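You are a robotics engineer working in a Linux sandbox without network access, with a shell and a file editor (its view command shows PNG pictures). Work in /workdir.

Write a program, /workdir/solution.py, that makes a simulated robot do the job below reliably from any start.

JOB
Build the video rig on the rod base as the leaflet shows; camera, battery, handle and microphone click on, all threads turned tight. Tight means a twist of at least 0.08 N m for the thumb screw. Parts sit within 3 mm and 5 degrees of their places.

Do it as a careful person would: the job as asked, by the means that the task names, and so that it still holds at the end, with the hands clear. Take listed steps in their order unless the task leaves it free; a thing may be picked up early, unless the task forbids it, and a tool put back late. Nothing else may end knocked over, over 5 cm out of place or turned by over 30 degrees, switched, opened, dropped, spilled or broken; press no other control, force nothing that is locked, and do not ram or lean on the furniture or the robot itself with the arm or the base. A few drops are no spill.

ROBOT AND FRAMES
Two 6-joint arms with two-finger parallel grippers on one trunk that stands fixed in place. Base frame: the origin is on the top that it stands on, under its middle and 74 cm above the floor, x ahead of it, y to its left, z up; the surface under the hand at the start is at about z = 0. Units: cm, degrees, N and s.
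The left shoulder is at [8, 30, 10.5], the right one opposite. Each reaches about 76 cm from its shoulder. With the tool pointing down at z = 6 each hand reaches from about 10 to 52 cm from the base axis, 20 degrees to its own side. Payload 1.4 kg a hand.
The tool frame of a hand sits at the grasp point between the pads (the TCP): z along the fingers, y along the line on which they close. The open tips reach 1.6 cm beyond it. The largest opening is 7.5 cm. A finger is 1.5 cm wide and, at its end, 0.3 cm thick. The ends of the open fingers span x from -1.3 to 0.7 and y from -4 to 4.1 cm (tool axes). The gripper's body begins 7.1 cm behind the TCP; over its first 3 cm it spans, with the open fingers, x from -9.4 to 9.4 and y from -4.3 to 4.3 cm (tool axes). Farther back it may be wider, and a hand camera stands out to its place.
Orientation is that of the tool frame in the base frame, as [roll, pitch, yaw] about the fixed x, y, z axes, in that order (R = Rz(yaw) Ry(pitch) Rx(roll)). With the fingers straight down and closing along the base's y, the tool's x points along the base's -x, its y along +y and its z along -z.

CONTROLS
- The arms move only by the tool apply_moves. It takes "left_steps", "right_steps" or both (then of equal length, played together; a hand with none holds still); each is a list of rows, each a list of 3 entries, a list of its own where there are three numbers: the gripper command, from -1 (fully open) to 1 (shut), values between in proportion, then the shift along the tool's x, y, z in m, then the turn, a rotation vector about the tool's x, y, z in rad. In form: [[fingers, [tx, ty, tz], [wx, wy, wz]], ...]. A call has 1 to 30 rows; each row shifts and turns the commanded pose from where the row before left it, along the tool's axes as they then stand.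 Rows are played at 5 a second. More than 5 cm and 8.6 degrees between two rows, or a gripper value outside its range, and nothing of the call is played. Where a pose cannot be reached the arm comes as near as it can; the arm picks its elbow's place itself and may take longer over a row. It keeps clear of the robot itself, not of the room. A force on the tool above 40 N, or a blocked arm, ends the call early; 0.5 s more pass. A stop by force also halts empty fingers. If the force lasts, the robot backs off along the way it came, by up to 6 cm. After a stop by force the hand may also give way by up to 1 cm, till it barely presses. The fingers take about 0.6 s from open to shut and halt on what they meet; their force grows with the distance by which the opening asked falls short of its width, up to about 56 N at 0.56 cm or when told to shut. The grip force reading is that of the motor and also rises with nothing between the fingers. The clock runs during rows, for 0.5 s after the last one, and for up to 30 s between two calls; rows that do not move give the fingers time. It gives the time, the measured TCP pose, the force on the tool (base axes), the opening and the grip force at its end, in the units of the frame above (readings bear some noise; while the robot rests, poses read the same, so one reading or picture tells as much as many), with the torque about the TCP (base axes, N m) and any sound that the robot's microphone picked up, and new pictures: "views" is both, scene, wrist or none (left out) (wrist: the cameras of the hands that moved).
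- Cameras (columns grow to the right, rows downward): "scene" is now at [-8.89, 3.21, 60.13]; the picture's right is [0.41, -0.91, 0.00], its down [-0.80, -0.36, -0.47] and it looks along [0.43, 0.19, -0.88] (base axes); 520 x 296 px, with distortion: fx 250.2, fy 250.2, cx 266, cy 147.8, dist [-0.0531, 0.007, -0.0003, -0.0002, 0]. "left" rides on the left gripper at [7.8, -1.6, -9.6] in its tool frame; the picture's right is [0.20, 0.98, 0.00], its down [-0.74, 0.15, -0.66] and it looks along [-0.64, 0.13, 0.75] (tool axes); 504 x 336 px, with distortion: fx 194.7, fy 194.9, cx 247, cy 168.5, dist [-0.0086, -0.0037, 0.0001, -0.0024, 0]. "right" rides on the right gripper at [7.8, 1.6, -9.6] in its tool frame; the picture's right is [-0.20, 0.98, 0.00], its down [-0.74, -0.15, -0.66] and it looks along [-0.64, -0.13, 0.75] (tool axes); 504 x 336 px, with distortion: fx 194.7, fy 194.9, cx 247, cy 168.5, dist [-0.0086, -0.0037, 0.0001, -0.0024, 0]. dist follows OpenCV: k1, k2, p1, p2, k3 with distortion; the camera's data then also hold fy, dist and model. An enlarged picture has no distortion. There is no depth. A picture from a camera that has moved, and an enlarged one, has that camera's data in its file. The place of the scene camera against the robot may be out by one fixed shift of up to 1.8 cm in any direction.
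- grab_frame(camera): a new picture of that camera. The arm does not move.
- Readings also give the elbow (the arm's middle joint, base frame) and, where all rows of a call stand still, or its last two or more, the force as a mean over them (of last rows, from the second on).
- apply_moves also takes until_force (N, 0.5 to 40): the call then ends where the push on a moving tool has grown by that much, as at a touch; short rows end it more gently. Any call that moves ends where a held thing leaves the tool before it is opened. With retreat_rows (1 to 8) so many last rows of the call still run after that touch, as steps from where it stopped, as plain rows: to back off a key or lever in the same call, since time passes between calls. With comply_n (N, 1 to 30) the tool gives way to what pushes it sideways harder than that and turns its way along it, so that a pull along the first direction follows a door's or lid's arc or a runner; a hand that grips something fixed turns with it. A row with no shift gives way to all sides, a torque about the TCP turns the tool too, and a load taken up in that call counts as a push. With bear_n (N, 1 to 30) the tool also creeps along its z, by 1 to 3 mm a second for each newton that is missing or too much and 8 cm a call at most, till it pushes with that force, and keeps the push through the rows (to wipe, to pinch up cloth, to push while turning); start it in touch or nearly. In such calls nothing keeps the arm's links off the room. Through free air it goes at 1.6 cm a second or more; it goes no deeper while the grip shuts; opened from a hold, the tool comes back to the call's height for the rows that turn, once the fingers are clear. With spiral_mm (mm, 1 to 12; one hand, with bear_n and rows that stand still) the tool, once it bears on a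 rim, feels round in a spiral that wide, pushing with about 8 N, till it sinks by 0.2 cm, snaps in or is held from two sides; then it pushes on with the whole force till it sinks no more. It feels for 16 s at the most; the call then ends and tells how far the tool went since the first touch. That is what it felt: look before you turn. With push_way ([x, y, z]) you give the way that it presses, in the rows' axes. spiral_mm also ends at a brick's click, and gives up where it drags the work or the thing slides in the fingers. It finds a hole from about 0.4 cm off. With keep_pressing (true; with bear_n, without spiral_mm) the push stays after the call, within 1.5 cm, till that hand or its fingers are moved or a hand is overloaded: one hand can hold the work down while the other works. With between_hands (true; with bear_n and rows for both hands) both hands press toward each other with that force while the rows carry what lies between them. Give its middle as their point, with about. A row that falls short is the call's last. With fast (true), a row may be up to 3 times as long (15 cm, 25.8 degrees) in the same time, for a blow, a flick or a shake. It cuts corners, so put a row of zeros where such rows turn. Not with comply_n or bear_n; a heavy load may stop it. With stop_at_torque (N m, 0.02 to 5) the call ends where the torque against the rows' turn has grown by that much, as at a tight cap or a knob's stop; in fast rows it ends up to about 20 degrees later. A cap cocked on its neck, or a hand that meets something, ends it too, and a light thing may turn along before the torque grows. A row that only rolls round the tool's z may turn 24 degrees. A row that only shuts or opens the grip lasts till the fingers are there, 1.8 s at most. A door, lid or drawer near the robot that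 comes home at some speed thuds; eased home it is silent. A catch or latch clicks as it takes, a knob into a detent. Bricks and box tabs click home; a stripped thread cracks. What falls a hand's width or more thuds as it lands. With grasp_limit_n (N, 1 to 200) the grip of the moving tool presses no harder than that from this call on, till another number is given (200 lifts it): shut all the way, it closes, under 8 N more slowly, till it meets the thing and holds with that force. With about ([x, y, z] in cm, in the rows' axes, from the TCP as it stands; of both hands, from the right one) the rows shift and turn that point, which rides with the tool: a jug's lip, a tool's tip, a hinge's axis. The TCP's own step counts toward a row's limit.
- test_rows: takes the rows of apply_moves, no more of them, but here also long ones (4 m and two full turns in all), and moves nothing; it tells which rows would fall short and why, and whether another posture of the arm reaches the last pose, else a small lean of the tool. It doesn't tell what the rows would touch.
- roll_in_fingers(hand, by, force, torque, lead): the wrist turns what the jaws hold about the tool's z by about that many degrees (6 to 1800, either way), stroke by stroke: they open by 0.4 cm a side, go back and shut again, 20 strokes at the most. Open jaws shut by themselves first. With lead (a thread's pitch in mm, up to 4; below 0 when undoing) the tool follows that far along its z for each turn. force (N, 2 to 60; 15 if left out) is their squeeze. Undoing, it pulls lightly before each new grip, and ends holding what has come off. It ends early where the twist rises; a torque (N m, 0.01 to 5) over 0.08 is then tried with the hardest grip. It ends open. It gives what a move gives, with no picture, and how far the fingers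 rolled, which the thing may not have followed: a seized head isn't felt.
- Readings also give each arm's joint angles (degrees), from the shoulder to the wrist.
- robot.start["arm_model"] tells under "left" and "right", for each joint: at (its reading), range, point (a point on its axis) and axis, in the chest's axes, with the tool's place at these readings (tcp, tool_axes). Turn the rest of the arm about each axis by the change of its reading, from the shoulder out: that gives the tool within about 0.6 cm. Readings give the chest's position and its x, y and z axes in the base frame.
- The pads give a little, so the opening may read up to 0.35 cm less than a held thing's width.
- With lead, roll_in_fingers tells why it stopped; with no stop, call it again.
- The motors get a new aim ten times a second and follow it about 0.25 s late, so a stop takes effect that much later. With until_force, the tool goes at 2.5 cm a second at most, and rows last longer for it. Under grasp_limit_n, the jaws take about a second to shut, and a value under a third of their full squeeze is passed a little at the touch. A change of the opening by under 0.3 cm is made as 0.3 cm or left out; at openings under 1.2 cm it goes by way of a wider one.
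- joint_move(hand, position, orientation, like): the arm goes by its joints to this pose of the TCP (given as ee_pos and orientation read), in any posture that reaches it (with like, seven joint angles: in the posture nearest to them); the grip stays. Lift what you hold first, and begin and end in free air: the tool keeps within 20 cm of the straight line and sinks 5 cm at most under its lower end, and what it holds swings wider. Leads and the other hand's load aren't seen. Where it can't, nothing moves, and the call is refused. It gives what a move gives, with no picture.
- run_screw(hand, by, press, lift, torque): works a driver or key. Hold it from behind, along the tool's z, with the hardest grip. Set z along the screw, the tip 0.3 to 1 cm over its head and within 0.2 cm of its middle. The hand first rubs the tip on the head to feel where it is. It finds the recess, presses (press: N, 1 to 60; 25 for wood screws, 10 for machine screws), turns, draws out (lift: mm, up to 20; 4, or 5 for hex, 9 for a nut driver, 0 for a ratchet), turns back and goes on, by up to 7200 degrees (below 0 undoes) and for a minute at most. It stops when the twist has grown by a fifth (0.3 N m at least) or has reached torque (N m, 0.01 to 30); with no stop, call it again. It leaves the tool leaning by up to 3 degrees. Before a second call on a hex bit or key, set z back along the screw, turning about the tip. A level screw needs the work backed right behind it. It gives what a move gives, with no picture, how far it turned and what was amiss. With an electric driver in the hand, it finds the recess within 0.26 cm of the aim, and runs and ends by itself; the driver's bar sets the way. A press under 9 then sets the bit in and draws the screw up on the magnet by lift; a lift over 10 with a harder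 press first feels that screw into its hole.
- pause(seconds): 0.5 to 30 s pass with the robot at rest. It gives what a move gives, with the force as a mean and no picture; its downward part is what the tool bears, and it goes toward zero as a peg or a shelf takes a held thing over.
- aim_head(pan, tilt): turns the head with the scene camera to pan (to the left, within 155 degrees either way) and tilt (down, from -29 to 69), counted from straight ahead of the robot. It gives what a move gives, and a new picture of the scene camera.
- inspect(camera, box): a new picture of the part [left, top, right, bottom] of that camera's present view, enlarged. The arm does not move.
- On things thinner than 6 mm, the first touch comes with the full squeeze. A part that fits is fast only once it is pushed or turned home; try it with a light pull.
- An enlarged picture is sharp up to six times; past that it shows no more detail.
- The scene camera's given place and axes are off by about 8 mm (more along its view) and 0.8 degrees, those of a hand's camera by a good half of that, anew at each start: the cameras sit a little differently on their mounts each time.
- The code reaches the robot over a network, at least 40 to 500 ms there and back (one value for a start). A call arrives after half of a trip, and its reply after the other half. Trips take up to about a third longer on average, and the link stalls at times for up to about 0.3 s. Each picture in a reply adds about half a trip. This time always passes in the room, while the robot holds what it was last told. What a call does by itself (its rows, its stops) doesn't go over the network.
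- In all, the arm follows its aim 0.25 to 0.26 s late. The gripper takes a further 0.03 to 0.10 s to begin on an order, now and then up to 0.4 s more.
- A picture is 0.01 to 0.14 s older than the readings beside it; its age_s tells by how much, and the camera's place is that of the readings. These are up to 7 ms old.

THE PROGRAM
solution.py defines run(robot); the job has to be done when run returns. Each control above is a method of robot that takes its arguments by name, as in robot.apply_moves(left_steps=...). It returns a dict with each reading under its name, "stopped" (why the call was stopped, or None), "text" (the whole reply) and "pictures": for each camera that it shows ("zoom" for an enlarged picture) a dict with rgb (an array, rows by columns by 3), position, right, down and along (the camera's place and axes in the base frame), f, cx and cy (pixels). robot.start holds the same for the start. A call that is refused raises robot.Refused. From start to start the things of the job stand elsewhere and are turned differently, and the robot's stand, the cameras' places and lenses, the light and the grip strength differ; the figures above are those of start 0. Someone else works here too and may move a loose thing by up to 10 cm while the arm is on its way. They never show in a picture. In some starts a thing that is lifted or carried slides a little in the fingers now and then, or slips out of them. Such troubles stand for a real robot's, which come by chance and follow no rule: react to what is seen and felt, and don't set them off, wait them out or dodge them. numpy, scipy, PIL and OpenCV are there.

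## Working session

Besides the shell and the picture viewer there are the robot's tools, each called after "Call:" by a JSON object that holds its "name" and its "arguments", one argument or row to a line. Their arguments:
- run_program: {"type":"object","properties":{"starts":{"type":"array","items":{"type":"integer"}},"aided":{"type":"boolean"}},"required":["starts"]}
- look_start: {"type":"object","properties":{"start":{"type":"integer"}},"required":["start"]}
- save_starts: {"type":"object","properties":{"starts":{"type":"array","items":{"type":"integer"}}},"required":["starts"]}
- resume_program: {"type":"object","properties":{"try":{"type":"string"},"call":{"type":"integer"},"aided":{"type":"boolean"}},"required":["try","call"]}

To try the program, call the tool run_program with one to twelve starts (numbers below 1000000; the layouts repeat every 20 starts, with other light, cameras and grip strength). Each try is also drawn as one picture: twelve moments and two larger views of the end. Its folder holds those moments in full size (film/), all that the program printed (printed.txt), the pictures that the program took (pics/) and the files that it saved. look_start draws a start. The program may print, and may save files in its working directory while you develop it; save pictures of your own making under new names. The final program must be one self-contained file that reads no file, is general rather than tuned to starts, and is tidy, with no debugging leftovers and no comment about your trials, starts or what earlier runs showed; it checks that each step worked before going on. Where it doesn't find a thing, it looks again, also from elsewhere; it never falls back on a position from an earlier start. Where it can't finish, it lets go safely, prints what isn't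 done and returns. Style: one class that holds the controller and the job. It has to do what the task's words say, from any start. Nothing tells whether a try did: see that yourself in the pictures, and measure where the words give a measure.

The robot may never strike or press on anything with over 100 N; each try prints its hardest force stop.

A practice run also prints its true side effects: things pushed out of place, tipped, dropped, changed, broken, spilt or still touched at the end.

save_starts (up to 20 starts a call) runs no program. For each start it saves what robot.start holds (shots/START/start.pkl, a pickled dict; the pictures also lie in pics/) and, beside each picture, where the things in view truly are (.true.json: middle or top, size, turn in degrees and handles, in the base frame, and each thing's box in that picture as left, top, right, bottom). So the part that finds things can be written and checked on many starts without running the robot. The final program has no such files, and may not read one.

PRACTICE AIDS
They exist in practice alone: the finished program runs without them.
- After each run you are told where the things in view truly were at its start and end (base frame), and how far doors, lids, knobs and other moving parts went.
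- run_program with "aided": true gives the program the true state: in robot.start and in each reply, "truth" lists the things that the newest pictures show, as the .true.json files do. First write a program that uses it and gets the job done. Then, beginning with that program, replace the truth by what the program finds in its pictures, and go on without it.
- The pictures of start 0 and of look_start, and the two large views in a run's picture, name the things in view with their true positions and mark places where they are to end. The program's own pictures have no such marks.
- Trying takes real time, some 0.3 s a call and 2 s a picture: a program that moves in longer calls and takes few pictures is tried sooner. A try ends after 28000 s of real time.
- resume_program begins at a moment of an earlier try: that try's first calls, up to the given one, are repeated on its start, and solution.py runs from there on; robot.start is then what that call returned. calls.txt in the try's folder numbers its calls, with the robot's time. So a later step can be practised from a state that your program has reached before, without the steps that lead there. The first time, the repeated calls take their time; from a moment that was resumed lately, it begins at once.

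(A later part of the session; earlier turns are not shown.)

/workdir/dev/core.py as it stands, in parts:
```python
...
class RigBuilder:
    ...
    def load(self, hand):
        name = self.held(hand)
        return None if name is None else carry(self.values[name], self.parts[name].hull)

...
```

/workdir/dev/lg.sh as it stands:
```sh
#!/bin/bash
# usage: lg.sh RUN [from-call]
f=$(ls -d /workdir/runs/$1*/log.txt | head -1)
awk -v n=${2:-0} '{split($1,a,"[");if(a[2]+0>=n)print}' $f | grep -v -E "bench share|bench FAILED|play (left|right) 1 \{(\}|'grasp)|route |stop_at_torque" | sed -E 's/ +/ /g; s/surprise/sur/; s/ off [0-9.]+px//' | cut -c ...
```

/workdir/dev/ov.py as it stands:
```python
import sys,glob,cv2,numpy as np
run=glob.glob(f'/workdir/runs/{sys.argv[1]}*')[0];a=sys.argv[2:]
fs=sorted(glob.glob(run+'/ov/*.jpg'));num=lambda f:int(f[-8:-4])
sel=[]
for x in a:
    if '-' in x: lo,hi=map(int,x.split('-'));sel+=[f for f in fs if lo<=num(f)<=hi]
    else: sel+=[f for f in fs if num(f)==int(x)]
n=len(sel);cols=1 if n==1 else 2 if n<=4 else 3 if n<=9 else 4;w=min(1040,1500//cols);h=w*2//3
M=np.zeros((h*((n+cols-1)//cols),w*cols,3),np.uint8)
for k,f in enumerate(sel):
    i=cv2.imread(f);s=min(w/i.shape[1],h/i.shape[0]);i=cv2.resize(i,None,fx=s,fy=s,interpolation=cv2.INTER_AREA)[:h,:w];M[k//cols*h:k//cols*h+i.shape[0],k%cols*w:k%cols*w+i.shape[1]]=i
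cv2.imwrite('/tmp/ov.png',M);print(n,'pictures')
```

```bash
cd /workdir; dev/lg.sh 044 487 200 | grep -v -E "settle" | awk '/STEP green/{exit} {print}' | grep -v -E "see scene:bench|see .*:bench" | cut -c1-190 | head -120
```

```text
[487 1391s 3r] CHECKPOINT STEP hood
[491 1408s 15r] PLAN hood 0.5s 1>lT0 l15:1.8
[491 1408s 15r] PLAN hood 0.5s 1>lT0 l15:1.8
[491 1408s 15r] PICK hood left w 6.34 grasp [ 0. 3.17 10. ] [ 0. 0. -1.]
[495 1418s 23r] see left:hood share 0.99 n 375 sur 5.9 moved 0.15cm 1.2deg colour 0.88
[497 1421s 26r] see left:hood share 0.98 n 376 sur 0.4 moved 0.06cm 0.3deg colour 0.85
[502 1433s 36r] PLAN hood 0.3s 0>lT0 l15:1.0
[502 1433s 36r] PUT hood left None [-18.59 7.25 0. -0. -0. -2.62]
[505 1442s 52r] see left:hood share 0.96 n 366 sur 0.0 moved 0.02cm 0.3deg colour 0.83
[506 1442s 54r] see scene:hood share 0.96 n 307 sur 0.8 moved 0.02cm 0.3deg colour 0.87
[509 1446s 60r] see left:hood share 0.97 n 366 sur 0.1 moved 0.01cm 0.0deg colour 0.86
[510 1446s 62r] see scene:hood share 0.97 n 311 sur 0.6 moved 0.01cm 0.1deg colour 0.86
[511 1450s 65r] advance to -0.30 got 0.35 lag [ 0.11 0.41 1.07 -0.96 -0.26 -0.03] F [0.9, 0.4, 4.0] side [-0.11 -0.15 -0. ] [-0.58 -0.02 -0.24]
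[516 1454s 70r] see left:hood share 0.98 n 376 sur 1.0 moved 0.16cm 0.4deg colour 0.87
[517 1454s 72r] see scene:hood share 0.98 n 400 sur 1.1 moved 0.01cm 0.3deg colour 0.87
[517 1454s 72r] LEFT hood [-18.63 7.05 0.35 -0.01 -0.01 -2.62] off [0.4 0.55] [([13.0, 6.4, 5.3], 120.0, 0)]
[517 1454s 72r] PLAN hood 0.0s 15>l15:0.6
[517 1454s 72r] PICK hood left w 6.34 grasp [-0.03 3.17 10. ] [ 0.26 0. -0.97]
[521 1467s 80r] see left:hood share 0.96 n 385 sur 1.6 moved 0.14cm 0.2deg colour 0.90
[523 1470s 83r] see left:hood share 0.97 n 380 sur 0.2 moved 0.04cm 0.1deg colour 0.90
[528 1482s 91r] PLAN hood 0.0s 15>l15:0.2
[528 1482s 91r] PUT hood left hood [ 0. 13.7 1.7 0. 0. 0. ]
[532 1491s 102r] see left:hood share 0.96 n 366 sur 0.0 moved 0.04cm 0.3deg colour 0.86
[533 1491s 104r] see scene:hood share 0.95 n 400 sur 5.1 moved 0.06cm 0.4deg colour 0.85
[536 1495s 108r] see left:hood share 0.95 n 367 sur 1.0 moved 0.01cm 0.1deg colour 0.86
[537 1495s 110r] see scene:hood share 0.92 n 398 sur 1.2 moved 0.02cm 0.1deg colour 0.84
[539 1503s 118r] advance to 3.15 got 3.53 lag [ 0.03 0.11 0.11 -0.51 0.84 -0.36] F [-0.7, 0.8, -0.7] side [-0.1 -0.08 0.09] [ 0.95 0.03 -0.21]
[542 1504s 121r] see left:hood share 0.95 n 367 sur 0.2 moved 0.02cm 0.3deg colour 0.85
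[543 1504s 122r] see scene:hood share 0.94 n 391 sur 1.9 moved 0.03cm 0.3deg colour 0.85
[546 1513s 132r] advance to 3.15 got 3.60 lag [-0.21 0.19 0.01 -0.35 0.6 -0.35] F [0.8, 0.5, -0.4] side [-0.05 -0.06 0.08] [ 0.68 -0.02 0.14]
[549 1514s 136r] see left:hood share 0.94 n 366 sur 0.1 moved 0.02cm 0.3deg colour 0.86
[550 1514s 138r] see scene:hood share 0.94 n 392 sur 1.8 moved 0.02cm 0.3deg colour 0.84
[553 1523s 148r] advance to 3.15 got 3.57 lag [-0.08 0.21 -0.01 -0.31 0.67 -0.57] F [-0.5, 1.4, -0.9] side [-0.06 -0.07 0.08] [ 0.79 -0.08 -0.23]
[556 1524s 151r] see left:hood share 0.95 n 364 sur 0.1 moved 0.02cm 0.3deg colour 0.86
[557 1524s 152r] see scene:hood share 0.94 n 392 sur 2.0 moved 0.03cm 0.3deg colour 0.85
[561 1536s 164r] advance to 3.15 got 3.69 lag [-0.02 -0.1 0.09 -0.46 1.17 -0.39] F [0.8, 1.1, -2.7] side [-0.04 -0.11 -0.13] [ 1.31 0.11 -0.04]
[564 1536s 167r] see left:hood share 0.96 n 367 sur 0.2 moved 0.02cm 0.4deg colour 0.85
[565 1536s 169r] see scene:hood share 0.93 n 392 sur 2.0 moved 0.03cm 0.3deg colour 0.84
[568 1546s 177r] advance to 3.15 got 3.32 lag [-0.18 0.12 -0.08 -0.16 0.01 0.06] F [-0.7, -0.4, -1.0] side [-0.17 -0. 0.08] [0.02 0.12 0.36]
[569 1548s 181r] advance to 2.02 got 2.18 lag [-0.11 0.16 0. -0.24 0.03 -0.05] F [0.0, 0.1, -0.7] side [-0.06 -0.01 0.06] [0.06 0.07 0.16]
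[570 1551s 186r] advance to 0.88 got 0.98 lag [-0.03 0.15 0.09 -0.24 0.11 -0.05] F [-0.5, -0.3, -0.6] side [-0.04 -0.01 0.1 ] [ 0.11 -0.04 0.03]
[571 1554s 190r] advance to 0.00 got 0.18 lag [-0.12 0.27 -0.06 -0.25 -0.01 -0.18] F [-0.4, -0.2, 0.0] side [-0.09 -0. 0.09] [0.05 0.04 0.05]
[572 1556s 193r] advance to 0.00 got 0.04 lag [ 0.01 -0.02 0.25 -0.39 0.09 0.1 ] F [0.3, -1.2, -1.0] side [-0.05 -0.01 0.09] [0.12 0.12 0.1 ]
[573 1556s 194r] see left:hood share 0.95 n 364 sur 0.4 moved 0.01cm 0.2deg colour 0.86
[578 1561s 203r] see left:hood share 0.91 n 387 sur 8.4 moved 0.61cm 1.1deg colour 0.87
[579 1561s 204r] see scene:hood share 0.94 n 400 sur 1.6 moved 0.02cm 0.3deg colour 0.87
[579 1561s 204r] LEFT hood [-0.02 14.2 1.76 -0.02 0.01 0.01] off [0.5 1.22] [([30.0, 19.5, 6.8], -89.0, 1)]
[582 1565s 207r] see left:hood share 0.92 n 385 sur 0.3 moved 0.02cm 0.3deg colour 0.86
[584 1567s 209r] see left:hood share 0.94 n 384 sur 0.2 moved 0.04cm 0.2deg colour 0.87
[589 1579s 221r] advance to 0.00 got 0.34 lag [-0.14 -0.1 0.25 -0.59 0.35 -0.4 ] F [0.4, -0.2, 0.3] side [-0.04 -0.05 0.06] [ 0.59 0.28 -0.05]
[590 1581s 225r] advance to 0.00 got 0.37 lag [-0.16 -0.11 0.26 -0.6 0.39 -0.43] F [-0.8, 0.5, 1.4] side [-0.03 -0.05 0.06] [ 0.63 0.26 -0.03]
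[591 1581s 226r] see left:hood share 0.94 n 367 sur 0.1 moved 0.04cm 0.3deg colour 0.87
[592 1584s 232r] advance to -0.35 got 0.05 lag [-0.05 0.14 0.06 -0.57 0.62 -0.42] F [0.2, 1.1, -0.1] side [-0.1 -0.07 0.08] [ 0.8 0.08 -0.16]
[593 1584s 233r] see left:hood share 0.94 n 368 sur 0.0 moved 0.00cm 0.0deg colour 0.86
[594 1587s 239r] advance to -0.44 got 0.03 lag [-0.15 0.11 0.06 -0.62 0.55 -0.47] F [-0.2, -0.4, 0.2] side [-0.09 -0.07 0.06] [ 0.78 0.18 -0.04]
[595 1587s 240r] see left:hood share 0.95 n 366 sur 0.0 moved 0.00cm 0.0deg colour 0.87
[600 1592s 250r] see left:hood share 0.94 n 378 sur 6.0 moved 0.46cm 0.9deg colour 0.87
[601 1592s 252r] see scene:hood share 0.94 n 400 sur 2.3 moved 0.03cm 0.3deg colour 0.88
[601 1592s 252r] LEFT hood [-0.08 14.2 1.74 -0.02 0.01 0.01] off [0.51 1.1 ] [([30.0, 19.5, 6.8], -90.0, 1)]
[604 1596s 255r] see left:hood share 0.93 n 386 sur 0.2 moved 0.02cm 0.2deg colour 0.86
[606 1599s 258r] see left:hood share 0.95 n 383 sur 0.2 moved 0.04cm 0.2deg colour 0.87
[611 1611s 269r] advance to 0.00 got 0.30 lag [-0.15 0.24 -0.08 -0.39 0.2 -0.25] F [-0.7, 0.1, 0.7] side [-0.11 -0.03 0.06] [0.32 0.14 0.08]
[612 1614s 274r] advance to -0.41 got -0.02 lag [-0.04 0.3 -0.07 -0.56 0.6 -0.32] F [-0.1, 1.2, 1.1] side [-0.16 -0.06 0.08] [ 0.74 0.06 -0.11]
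[613 1614s 275r] see left:hood share 0.94 n 366 sur 0.0 moved 0.02cm 0.1deg colour 0.86
[614 1617s 281r] advance to -0.89 got -0.10 lag [-0.42 0.33 -0.01 -0.87 0.87 -0.8 ] F [0.9, 0.3, 2.2] side [-0.13 -0.1 0.13] [ 1.18 0.14 -0.03]
[615 1617s 282r] see left:hood share 0.95 n 366 sur 0.0 moved 0.01cm 0.0deg colour 0.86
[616 1620s 288r] advance to -1.19 got -0.19 lag [-0.49 0.4 0.11 -1.24 1.19 -0.97] F [0.1, 1.8, 2.4] side [-0.16 -0.13 0.2 ] [ 1.59 0.16 -0.04]
[617 1620s 290r] see left:hood share 0.95 n 366 sur 0.0 moved 0.01cm 0.0deg colour 0.86
[618 1624s 298r] advance to -1.41 got -0.18 lag [-0.77 0.61 -0.08 -1.26 1.37 -1.12] F [-0.7, 3.2, 1.3] side [-0.16 -0.15 0.21] [1.78 0.07 0.13]
[619 1624s 299r] see left:hood share 0.94 n 367 sur 0.0 moved 0.01cm 0.0deg colour 0.86
[620 1627s 306r] advance to -1.41 got -0.20 lag [-0.72 0.59 -0.07 -1.26 1.38 -1.08] F [0.9, 2.1, 3.0] side [-0.17 -0.15 0.2 ] [1.79 0.08 0.12]
[621 1627s 308r] see left:hood share 0.95 n 366 sur 0.0 moved 0.00cm 0.0deg colour 0.87
[626 1632s 315r] see left:hood share 0.91 n 385 sur 4.2 moved 0.12cm 0.8deg colour 0.87
[627 1632s 317r] see scene:hood share 0.93 n 400 sur 3.0 moved 0.04cm 0.4deg colour 0.88
[627 1632s 317r] LEFT hood [-0.12 13.67 1.73 -0.02 0.01 0. ] off [0.13 1.03] [([29.9, 18.9, 6.8], -90.0, 1)]
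[627 1632s 317r] DONE hood hood error 0.36 [([29.9, 18.9, 6.8], -90.0, 1)]
```

```bash
cd /workdir/dev; cat > t24.py <<'EOF'
import pickle,sys,glob
log=pickle.load(open(glob.glob(f'/workdir/runs/{sys.argv[1]}*')[0]+'/calls.pkl','rb'));a,b=int(sys.argv[2]),int(sys.argv[3]);word=sys.argv[4]
for n,name,k,r in log:
    if a<=n<=b:
        t=[(t['name'][:8],t['centre'],t['yaw'],t['tilt']) for t in r.get('truth') or [] if any(w in t['name'] for w in word.split(','))]
        h=sys.argv[5] if len(sys.argv)>5 else 'left'
        print(n,name[:8],r.get('t'),r.get(h+'_ee_pos'),r.get(h+'_orientation'),r.get(h+'_grip_width'),t)
EOF
python3 t24.py 044 571 579 hood,base; python3 t24.py 044 594 601 hood,base;python3 t24.py 044 620 627 hood,base; python3 ov.py 044 573 578 595 600
```

```text
571 apply_mo 1553.7 [29.98, 19.15, 11.76] [179.4, 14.3, -179.0] 6.36 [('matte bo', [30.0, 19.1, 6.9], -90.0, 1), ('rod base', [30.0, 2.0, 2.8], -90.0, 0)]
572 apply_mo 1555.7 [30.02, 19.05, 11.77] [179.3, 14.2, -178.9] 6.36 [('matte bo', [30.0, 19.0, 6.9], -90.0, 0), ('rod base', [30.0, 2.0, 2.8], -90.0, 0)]
573 inspect None None None None [('matte bo', [30.0, 19.0, 6.9], -90.0, 0), ('rod base', [30.0, 2.0, 2.8], -90.0, 0)]
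574 apply_mo 1557.5 [29.99, 19.02, 11.79] [179.3, 14.2, -178.9] 6.36 [('matte bo', [30.0, 19.0, 6.9], -90.0, 0), ('rod base', [30.0, 2.0, 2.8], -90.0, 0)]
575 apply_mo 1558.5 [30.06, 19.0, 11.81] [179.5, 14.4, -178.9] 7.45 [('matte bo', [30.0, 19.4, 6.9], -89.0, 0), ('rod base', [30.0, 2.0, 2.8], -90.0, 0)]
576 apply_mo 1560.8 [29.2, 18.88, 15.88] [-180.0, 15.1, -178.8] 7.45 [('matte bo', [30.0, 19.5, 6.8], -89.0, 1), ('rod base', [30.0, 2.0, 2.8], -90.0, 0)]
577 grab_fra None None None None [('matte bo', [30.0, 19.5, 6.8], -89.0, 1), ('rod base', [30.0, 2.0, 2.8], -90.0, 0)]
578 inspect None None None None [('matte bo', [30.0, 19.5, 6.8], -89.0, 1), ('rod base', [30.0, 2.0, 2.8], -90.0, 0)]
579 inspect None None None None [('matte bo', [30.0, 19.5, 6.8], -89.0, 1), ('rod base', [30.0, 2.0, 2.8], -90.0, 0)]
594 apply_mo 1587.4 [30.02, 18.91, 11.79] [179.0, 13.8, -179.3] 6.36 [('matte bo', [29.9, 18.9, 6.9], -90.0, 1), ('rod base', [30.0, 2.0, 2.8], -90.0, 0)]
595 inspect None None None None [('matte bo', [29.9, 18.9, 6.9], -90.0, 1), ('rod base', [30.0, 2.0, 2.8], -90.0, 0)]
596 apply_mo 1589.2 [30.07, 19.06, 11.79] [178.9, 13.8, -179.2] 6.36 [('matte bo', [29.9, 18.9, 6.9], -90.0, 1), ('rod base', [30.0, 2.0, 2.8], -90.0, 0)]
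597 apply_mo 1590.2 [30.07, 19.01, 11.79] [178.9, 13.8, -179.3] 7.45 [('matte bo', [30.0, 19.4, 6.9], -90.0, 1), ('rod base', [30.0, 2.0, 2.8], -90.0, 0)]
598 apply_mo 1592.5 [29.06, 18.97, 15.53] [178.6, 13.8, -179.9] 7.45 [('matte bo', [30.0, 19.5, 6.8], -90.0, 1), ('rod base', [30.0, 2.0, 2.8], -90.0, 0)]
599 grab_fra None None None None [('matte bo', [30.0, 19.5, 6.8], -90.0, 1), ('rod base', [30.0, 2.0, 2.8], -90.0, 0)]
600 inspect None None None None [('matte bo', [30.0, 19.5, 6.8], -90.0, 1), ('rod base', [30.0, 2.0, 2.8], -90.0, 0)]
601 inspect None None None None [('matte bo', [30.0, 19.5, 6.8], -90.0, 1), ('rod base', [30.0, 2.0, 2.8], -90.0, 0)]
620 apply_mo 1627.4 [29.94, 18.58, 11.92] [178.2, 13.9, -179.5] 6.36 [('matte bo', [29.9, 18.7, 7.0], -90.0, 2), ('rod base', [30.0, 2.0, 2.8], -90.0, 0)]
621 inspect None None None None [('matte bo', [29.9, 18.7, 7.0], -90.0, 2), ('rod base', [30.0, 2.0, 2.8], -90.0, 0)]
622 apply_mo 1629.2 [30.0, 18.74, 11.91] [178.0, 13.9, -179.4] 6.36 [('matte bo', [29.9, 18.7, 7.0], -90.0, 2), ('rod base', [30.0, 2.0, 2.8], -90.0, 0)]
623 apply_mo 1630.0 [29.99, 18.72, 11.9] [178.2, 13.9, -179.3] 7.45 [('matte bo', [29.9, 18.9, 6.8], -90.0, 1), ('rod base', [30.0, 2.0, 2.8], -90.0, 0)]
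624 apply_mo 1632.4 [28.95, 18.62, 15.7] [178.3, 14.0, -179.4] 7.45 [('matte bo', [29.9, 18.9, 6.8], -90.0, 1), ('rod base', [30.0, 2.0, 2.8], -90.0, 0)]
625 grab_fra None None None None [('matte bo', [29.9, 18.9, 6.8], -90.0, 1), ('rod base', [30.0, 2.0, 2.8], -90.0, 0)]
626 inspect None None None None [('matte bo', [29.9, 18.9, 6.8], -90.0, 1), ('rod base', [30.0, 2.0, 2.8], -90.0, 0)]
627 inspect None None None None [('matte bo', [29.9, 18.9, 6.8], -90.0, 1), ('rod base', [30.0, 2.0, 2.8], -90.0, 0)]
4 pictures
```

View /tmp/ov.png

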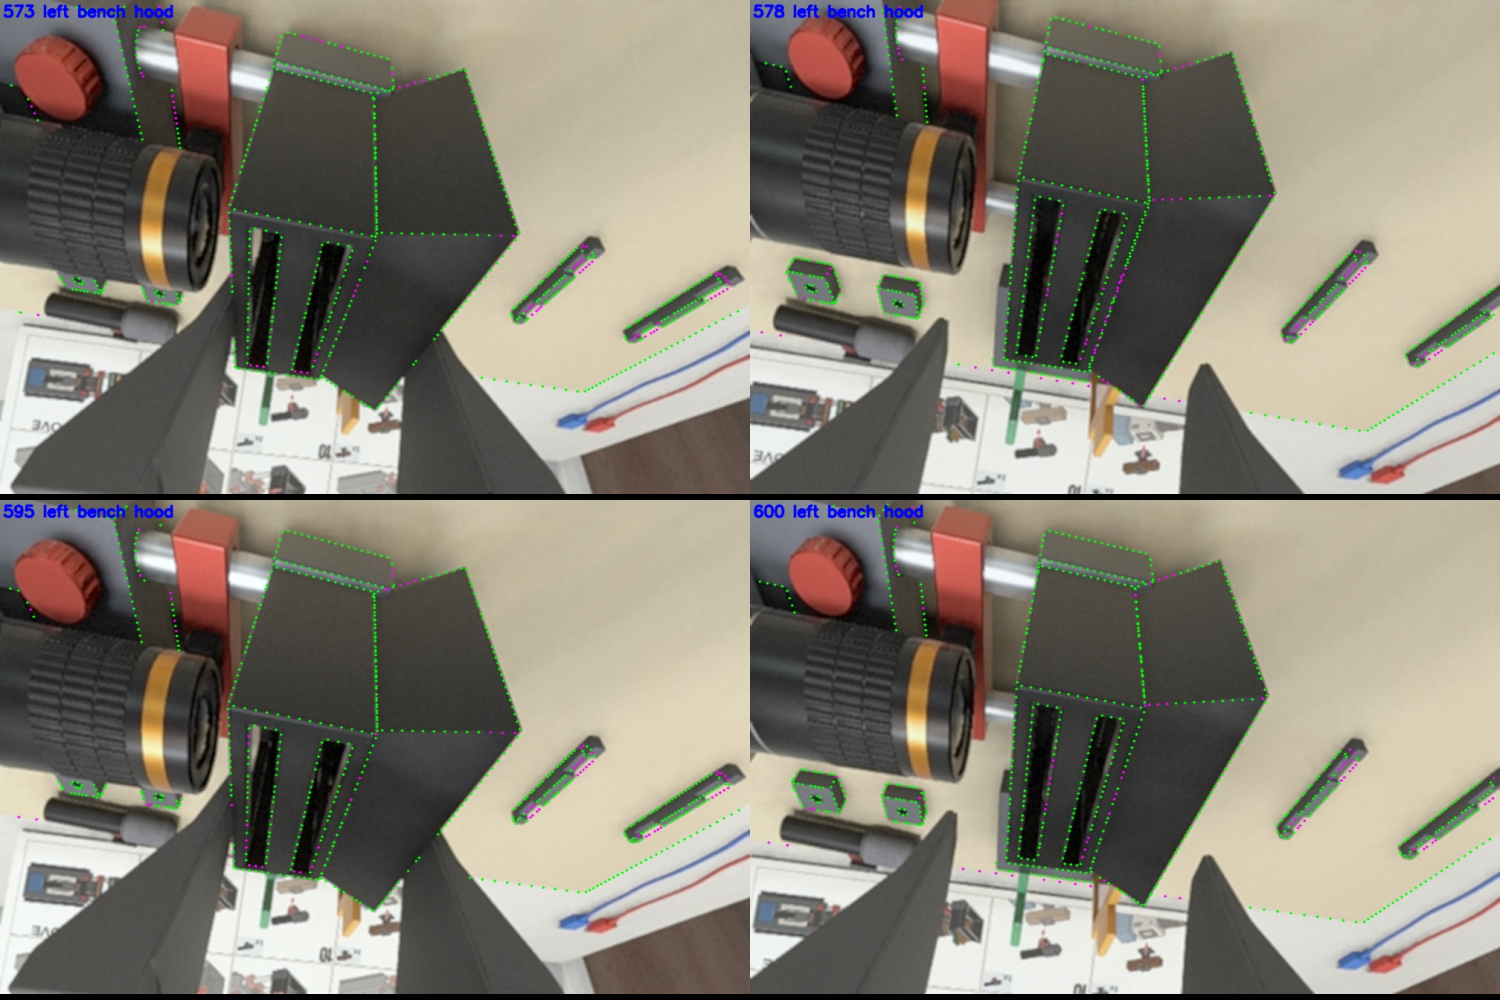

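```bash
cd /workdir; dev/lg.sh 044 627 200 | grep -v -E "settle" | awk '/STEP orange/{exit} {print}' | grep -E "LEFT|see.*green|advance" | cut -c1-170 | head -40; grep -n '"bench"' src/*.py | cut -c1-170
```

```text
[627 1632s 317r] LEFT hood [-0.12 13.67 1.73 -0.02 0.01 0. ] off [0.13 1.03] [([29.9, 18.9, 6.8], -90.0, 1)]
[635 1658s 335r] see left:green filter share 0.92 n 241 sur 1.6 moved 0.13cm 0.7deg colour 0.89
[637 1661s 338r] see left:green filter share 0.94 n 219 sur 0.3 moved 0.01cm 0.4deg colour 0.86
[645 1676s 352r] see left:green filter share 0.97 n 317 sur 0.2 moved 0.07cm 0.9deg colour 0.94
[646 1676s 354r] see scene:green filter share 0.93 n 324 sur 1.4 moved 0.02cm 0.4deg colour 0.92
[649 1680s 358r] see left:green filter share 0.93 n 318 sur 0.1 moved 0.02cm 0.1deg colour 0.94
[650 1680s 360r] see scene:green filter share 0.94 n 323 sur 1.2 moved 0.02cm 0.2deg colour 0.92
[654 1693s 372r] advance to 6.35 got 6.38 lag [-0.06 -0. 0.08 -0.11 0.07 -0.02] F [-0.1, -0.8, -0.7] side [0.02 0.09 0. ] [0.09 0. 0.14]
[656 1696s 377r] advance to 5.05 got 5.07 lag [-0. -0.07 0.13 -0.21 0.15 0.09] F [-0.9, 1.2, -1.9] side [-0.01 0.05 0. ] [0.16 0.07 0.14]
[657 1699s 381r] advance to 3.77 got 3.73 lag [-0.11 -0.23 0.12 -0.04 0.07 -0.03] F [1.9, -1.7, 1.2] side [0.1 0.09 0. ] [0.15 0.1 0.22]
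[658 1702s 385r] advance to 2.43 got 2.40 lag [ 0.04 -0.09 0.02 -0.02 0.1 -0.03] F [-0.1, 0.6, -0.1] side [-0. -0. 0.] [ 0.15 0.04 -0.06]
[659 1705s 388r] advance to 1.10 got 1.10 lag [-0.01 -0.04 0.02 0.06 0.01 -0. ] F [0.4, -0.1, -0.6] side [ 0.03 -0.01 -0. ] [-0. -0.03 0.01]
[660 1708s 391r] advance to 0.00 got 0.11 lag [-0.05 -0.26 0.48 -0.38 -0.03 -0.01] F [-0.2, -0.6, 0.5] side [0.05 0.01 0. ] [0.07 0.16 0.07]
[661 1710s 395r] advance to -0.30 got 0.08 lag [ 0.01 0.04 0.75 -0.48 -0.01 -0.12] F [-0.4, 0.5, 2.0] side [ 0.07 -0.06 -0. ] [-0.12 -0.25 -0.14]
[666 1714s 402r] see left:green filter share 0.97 n 113 sur 2.9 moved 0.12cm 1.1deg colour 0.91
[667 1714s 403r] see scene:green filter share 0.92 n 112 sur 1.1 moved 0.91cm 9.5deg colour 0.94
[667 1714s 403r] LEFT green filter [ 0.91 14.74 5.5 0.05 -0.14 -0.04] off [1.38 9.69] [([30.0, 16.6, 9.3], -90.0, 1)]
[670 1718s 405r] see left:green filter share 0.92 n 108 sur 4.3 moved 0.80cm 6.7deg colour 0.93
[672 1721s 408r] see left:green filter share 0.98 n 89 sur 0.6 moved 0.04cm 0.5deg colour 0.85
[678 1733s 418r] advance to 0.00 got 0.18 lag [0.22 0.23 0.06 0.15 0.69 0.02] F [0.4, 0.0, 1.4] side [ 0.07 -0.01 -0. ] [ 0.29 -0.68 -0.03]
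[679 1736s 421r] advance to -0.30 got 0.14 lag [ 0.01 0.56 0.31 -0.01 0.49 0.01] F [-0.8, 0.5, 3.7] side [ 0.13 0.07 -0. ] [-0.1 -0.95 0.2 ]
[684 1740s 428r] see left:green filter share 0.95 n 92 sur 2.6 moved 0.13cm 1.1deg colour 0.91
[685 1740s 429r] see scene:green filter share 0.94 n 74 sur 24.3 moved 0.09cm 1.7deg colour 0.94
[685 1740s 429r] LEFT green filter [-0.11 14.62 4.59 0. 0.03 -0.01] off [0.08 1.76] [([30.2, 16.6, 9.3], -90.0, 1)]
src/c_parts.py:193:    "far rod": ("rod", "bench", (3, 10.5, 3), 5.5 * Y),
src/c_parts.py:194:    "near rod": ("rod", "bench", (-3, 10.5, 3), 5.5 * Y),
src/c_parts.py:195:    "far thumb screw": ("screw", "bench", (3, 7.4, 5.2), 0.9 * Z),
src/c_parts.py:196:    "near thumb screw": ("screw", "bench", (-3, 7.4, 5.2), 0.9 * Z),
src/c_parts.py:197:    "lens support": ("support", "bench", (0, 11.4, 1.7), 7.0 * Y),
src/c_parts.py:198:    "camera": ("camera", "bench", (0, 0.8, 4.8), 0.6 * Z),
src/c_parts.py:199:    "hood": ("hood", "bench", (0, 13.7, 1.7), 3.8 * Y),
src/c_parts.py:202:    "battery": ("battery", "bench", (0, -6.1, 4.8), 0.6 * Z),
src/c_parts.py:224:    plain = dict(final=False, cost=0.0, steepness=0.5, lean=0, carrier="bench", offset=pose, step=None)
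src/d_belief.py:23:        self.add("stand", "bench", np.eye(4), spread([2, 2, 0.3], [0.8, 0.8, 2]))
src/d_belief.py:44:        if name == "bench":
src/d_belief.py:146:        return self.bench if name == "bench" else self.parts[name].model
src/d_belief.py:191:        others = [(self.model(other), inverse(self.pose(other)) @ eye) for other in ["bench", *self.parts] if other != name]
src/d_belief.py:284:            if all([self.observe(tile, "bench", 0.45, 2) for tile in views]):
src/d_belief.py:334:        self.add(name, "bench", best[1], looseness(kind, best[1], *best[2]))
src/e_move.py:192:            if self.observe(view, "bench", 0.55, 1 if seen else 4):
src/g_hands.py:22:            if not self.regard(hand, name, "bench") or max(np.divide(apart(before, tool(0)), (1.5, 20))) > 1:
src/g_hands.py:67:    def review(self, name, hand, carrier="bench"):
src/g_hands.py:69:        self.observe(self.take(hand), "bench")
src/g_hands.py:70:        return any([self.regard(camera, name, *sorted({"bench", carrier})) for camera in (hand, "scene")])
src/g_hands.py:121:                self.regard(hand, name, "bench")
src/g_hands.py:161:                self.add(name, "bench", frame(middle - 1.85 * Z), looseness(kind, np.eye(4), 0.05, 2))
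src/g_hands.py:164:            if not self.regard(hand, name, "bench"):
src/h_job.py:31:                self.observe(view, "bench")
src/h_job.py:41:            self.observe(view, "bench")
src/h_job.py:159:                self.attach(held, "bench")
src/h_job.py:198:            self.regard("scene", name, "bench")
```

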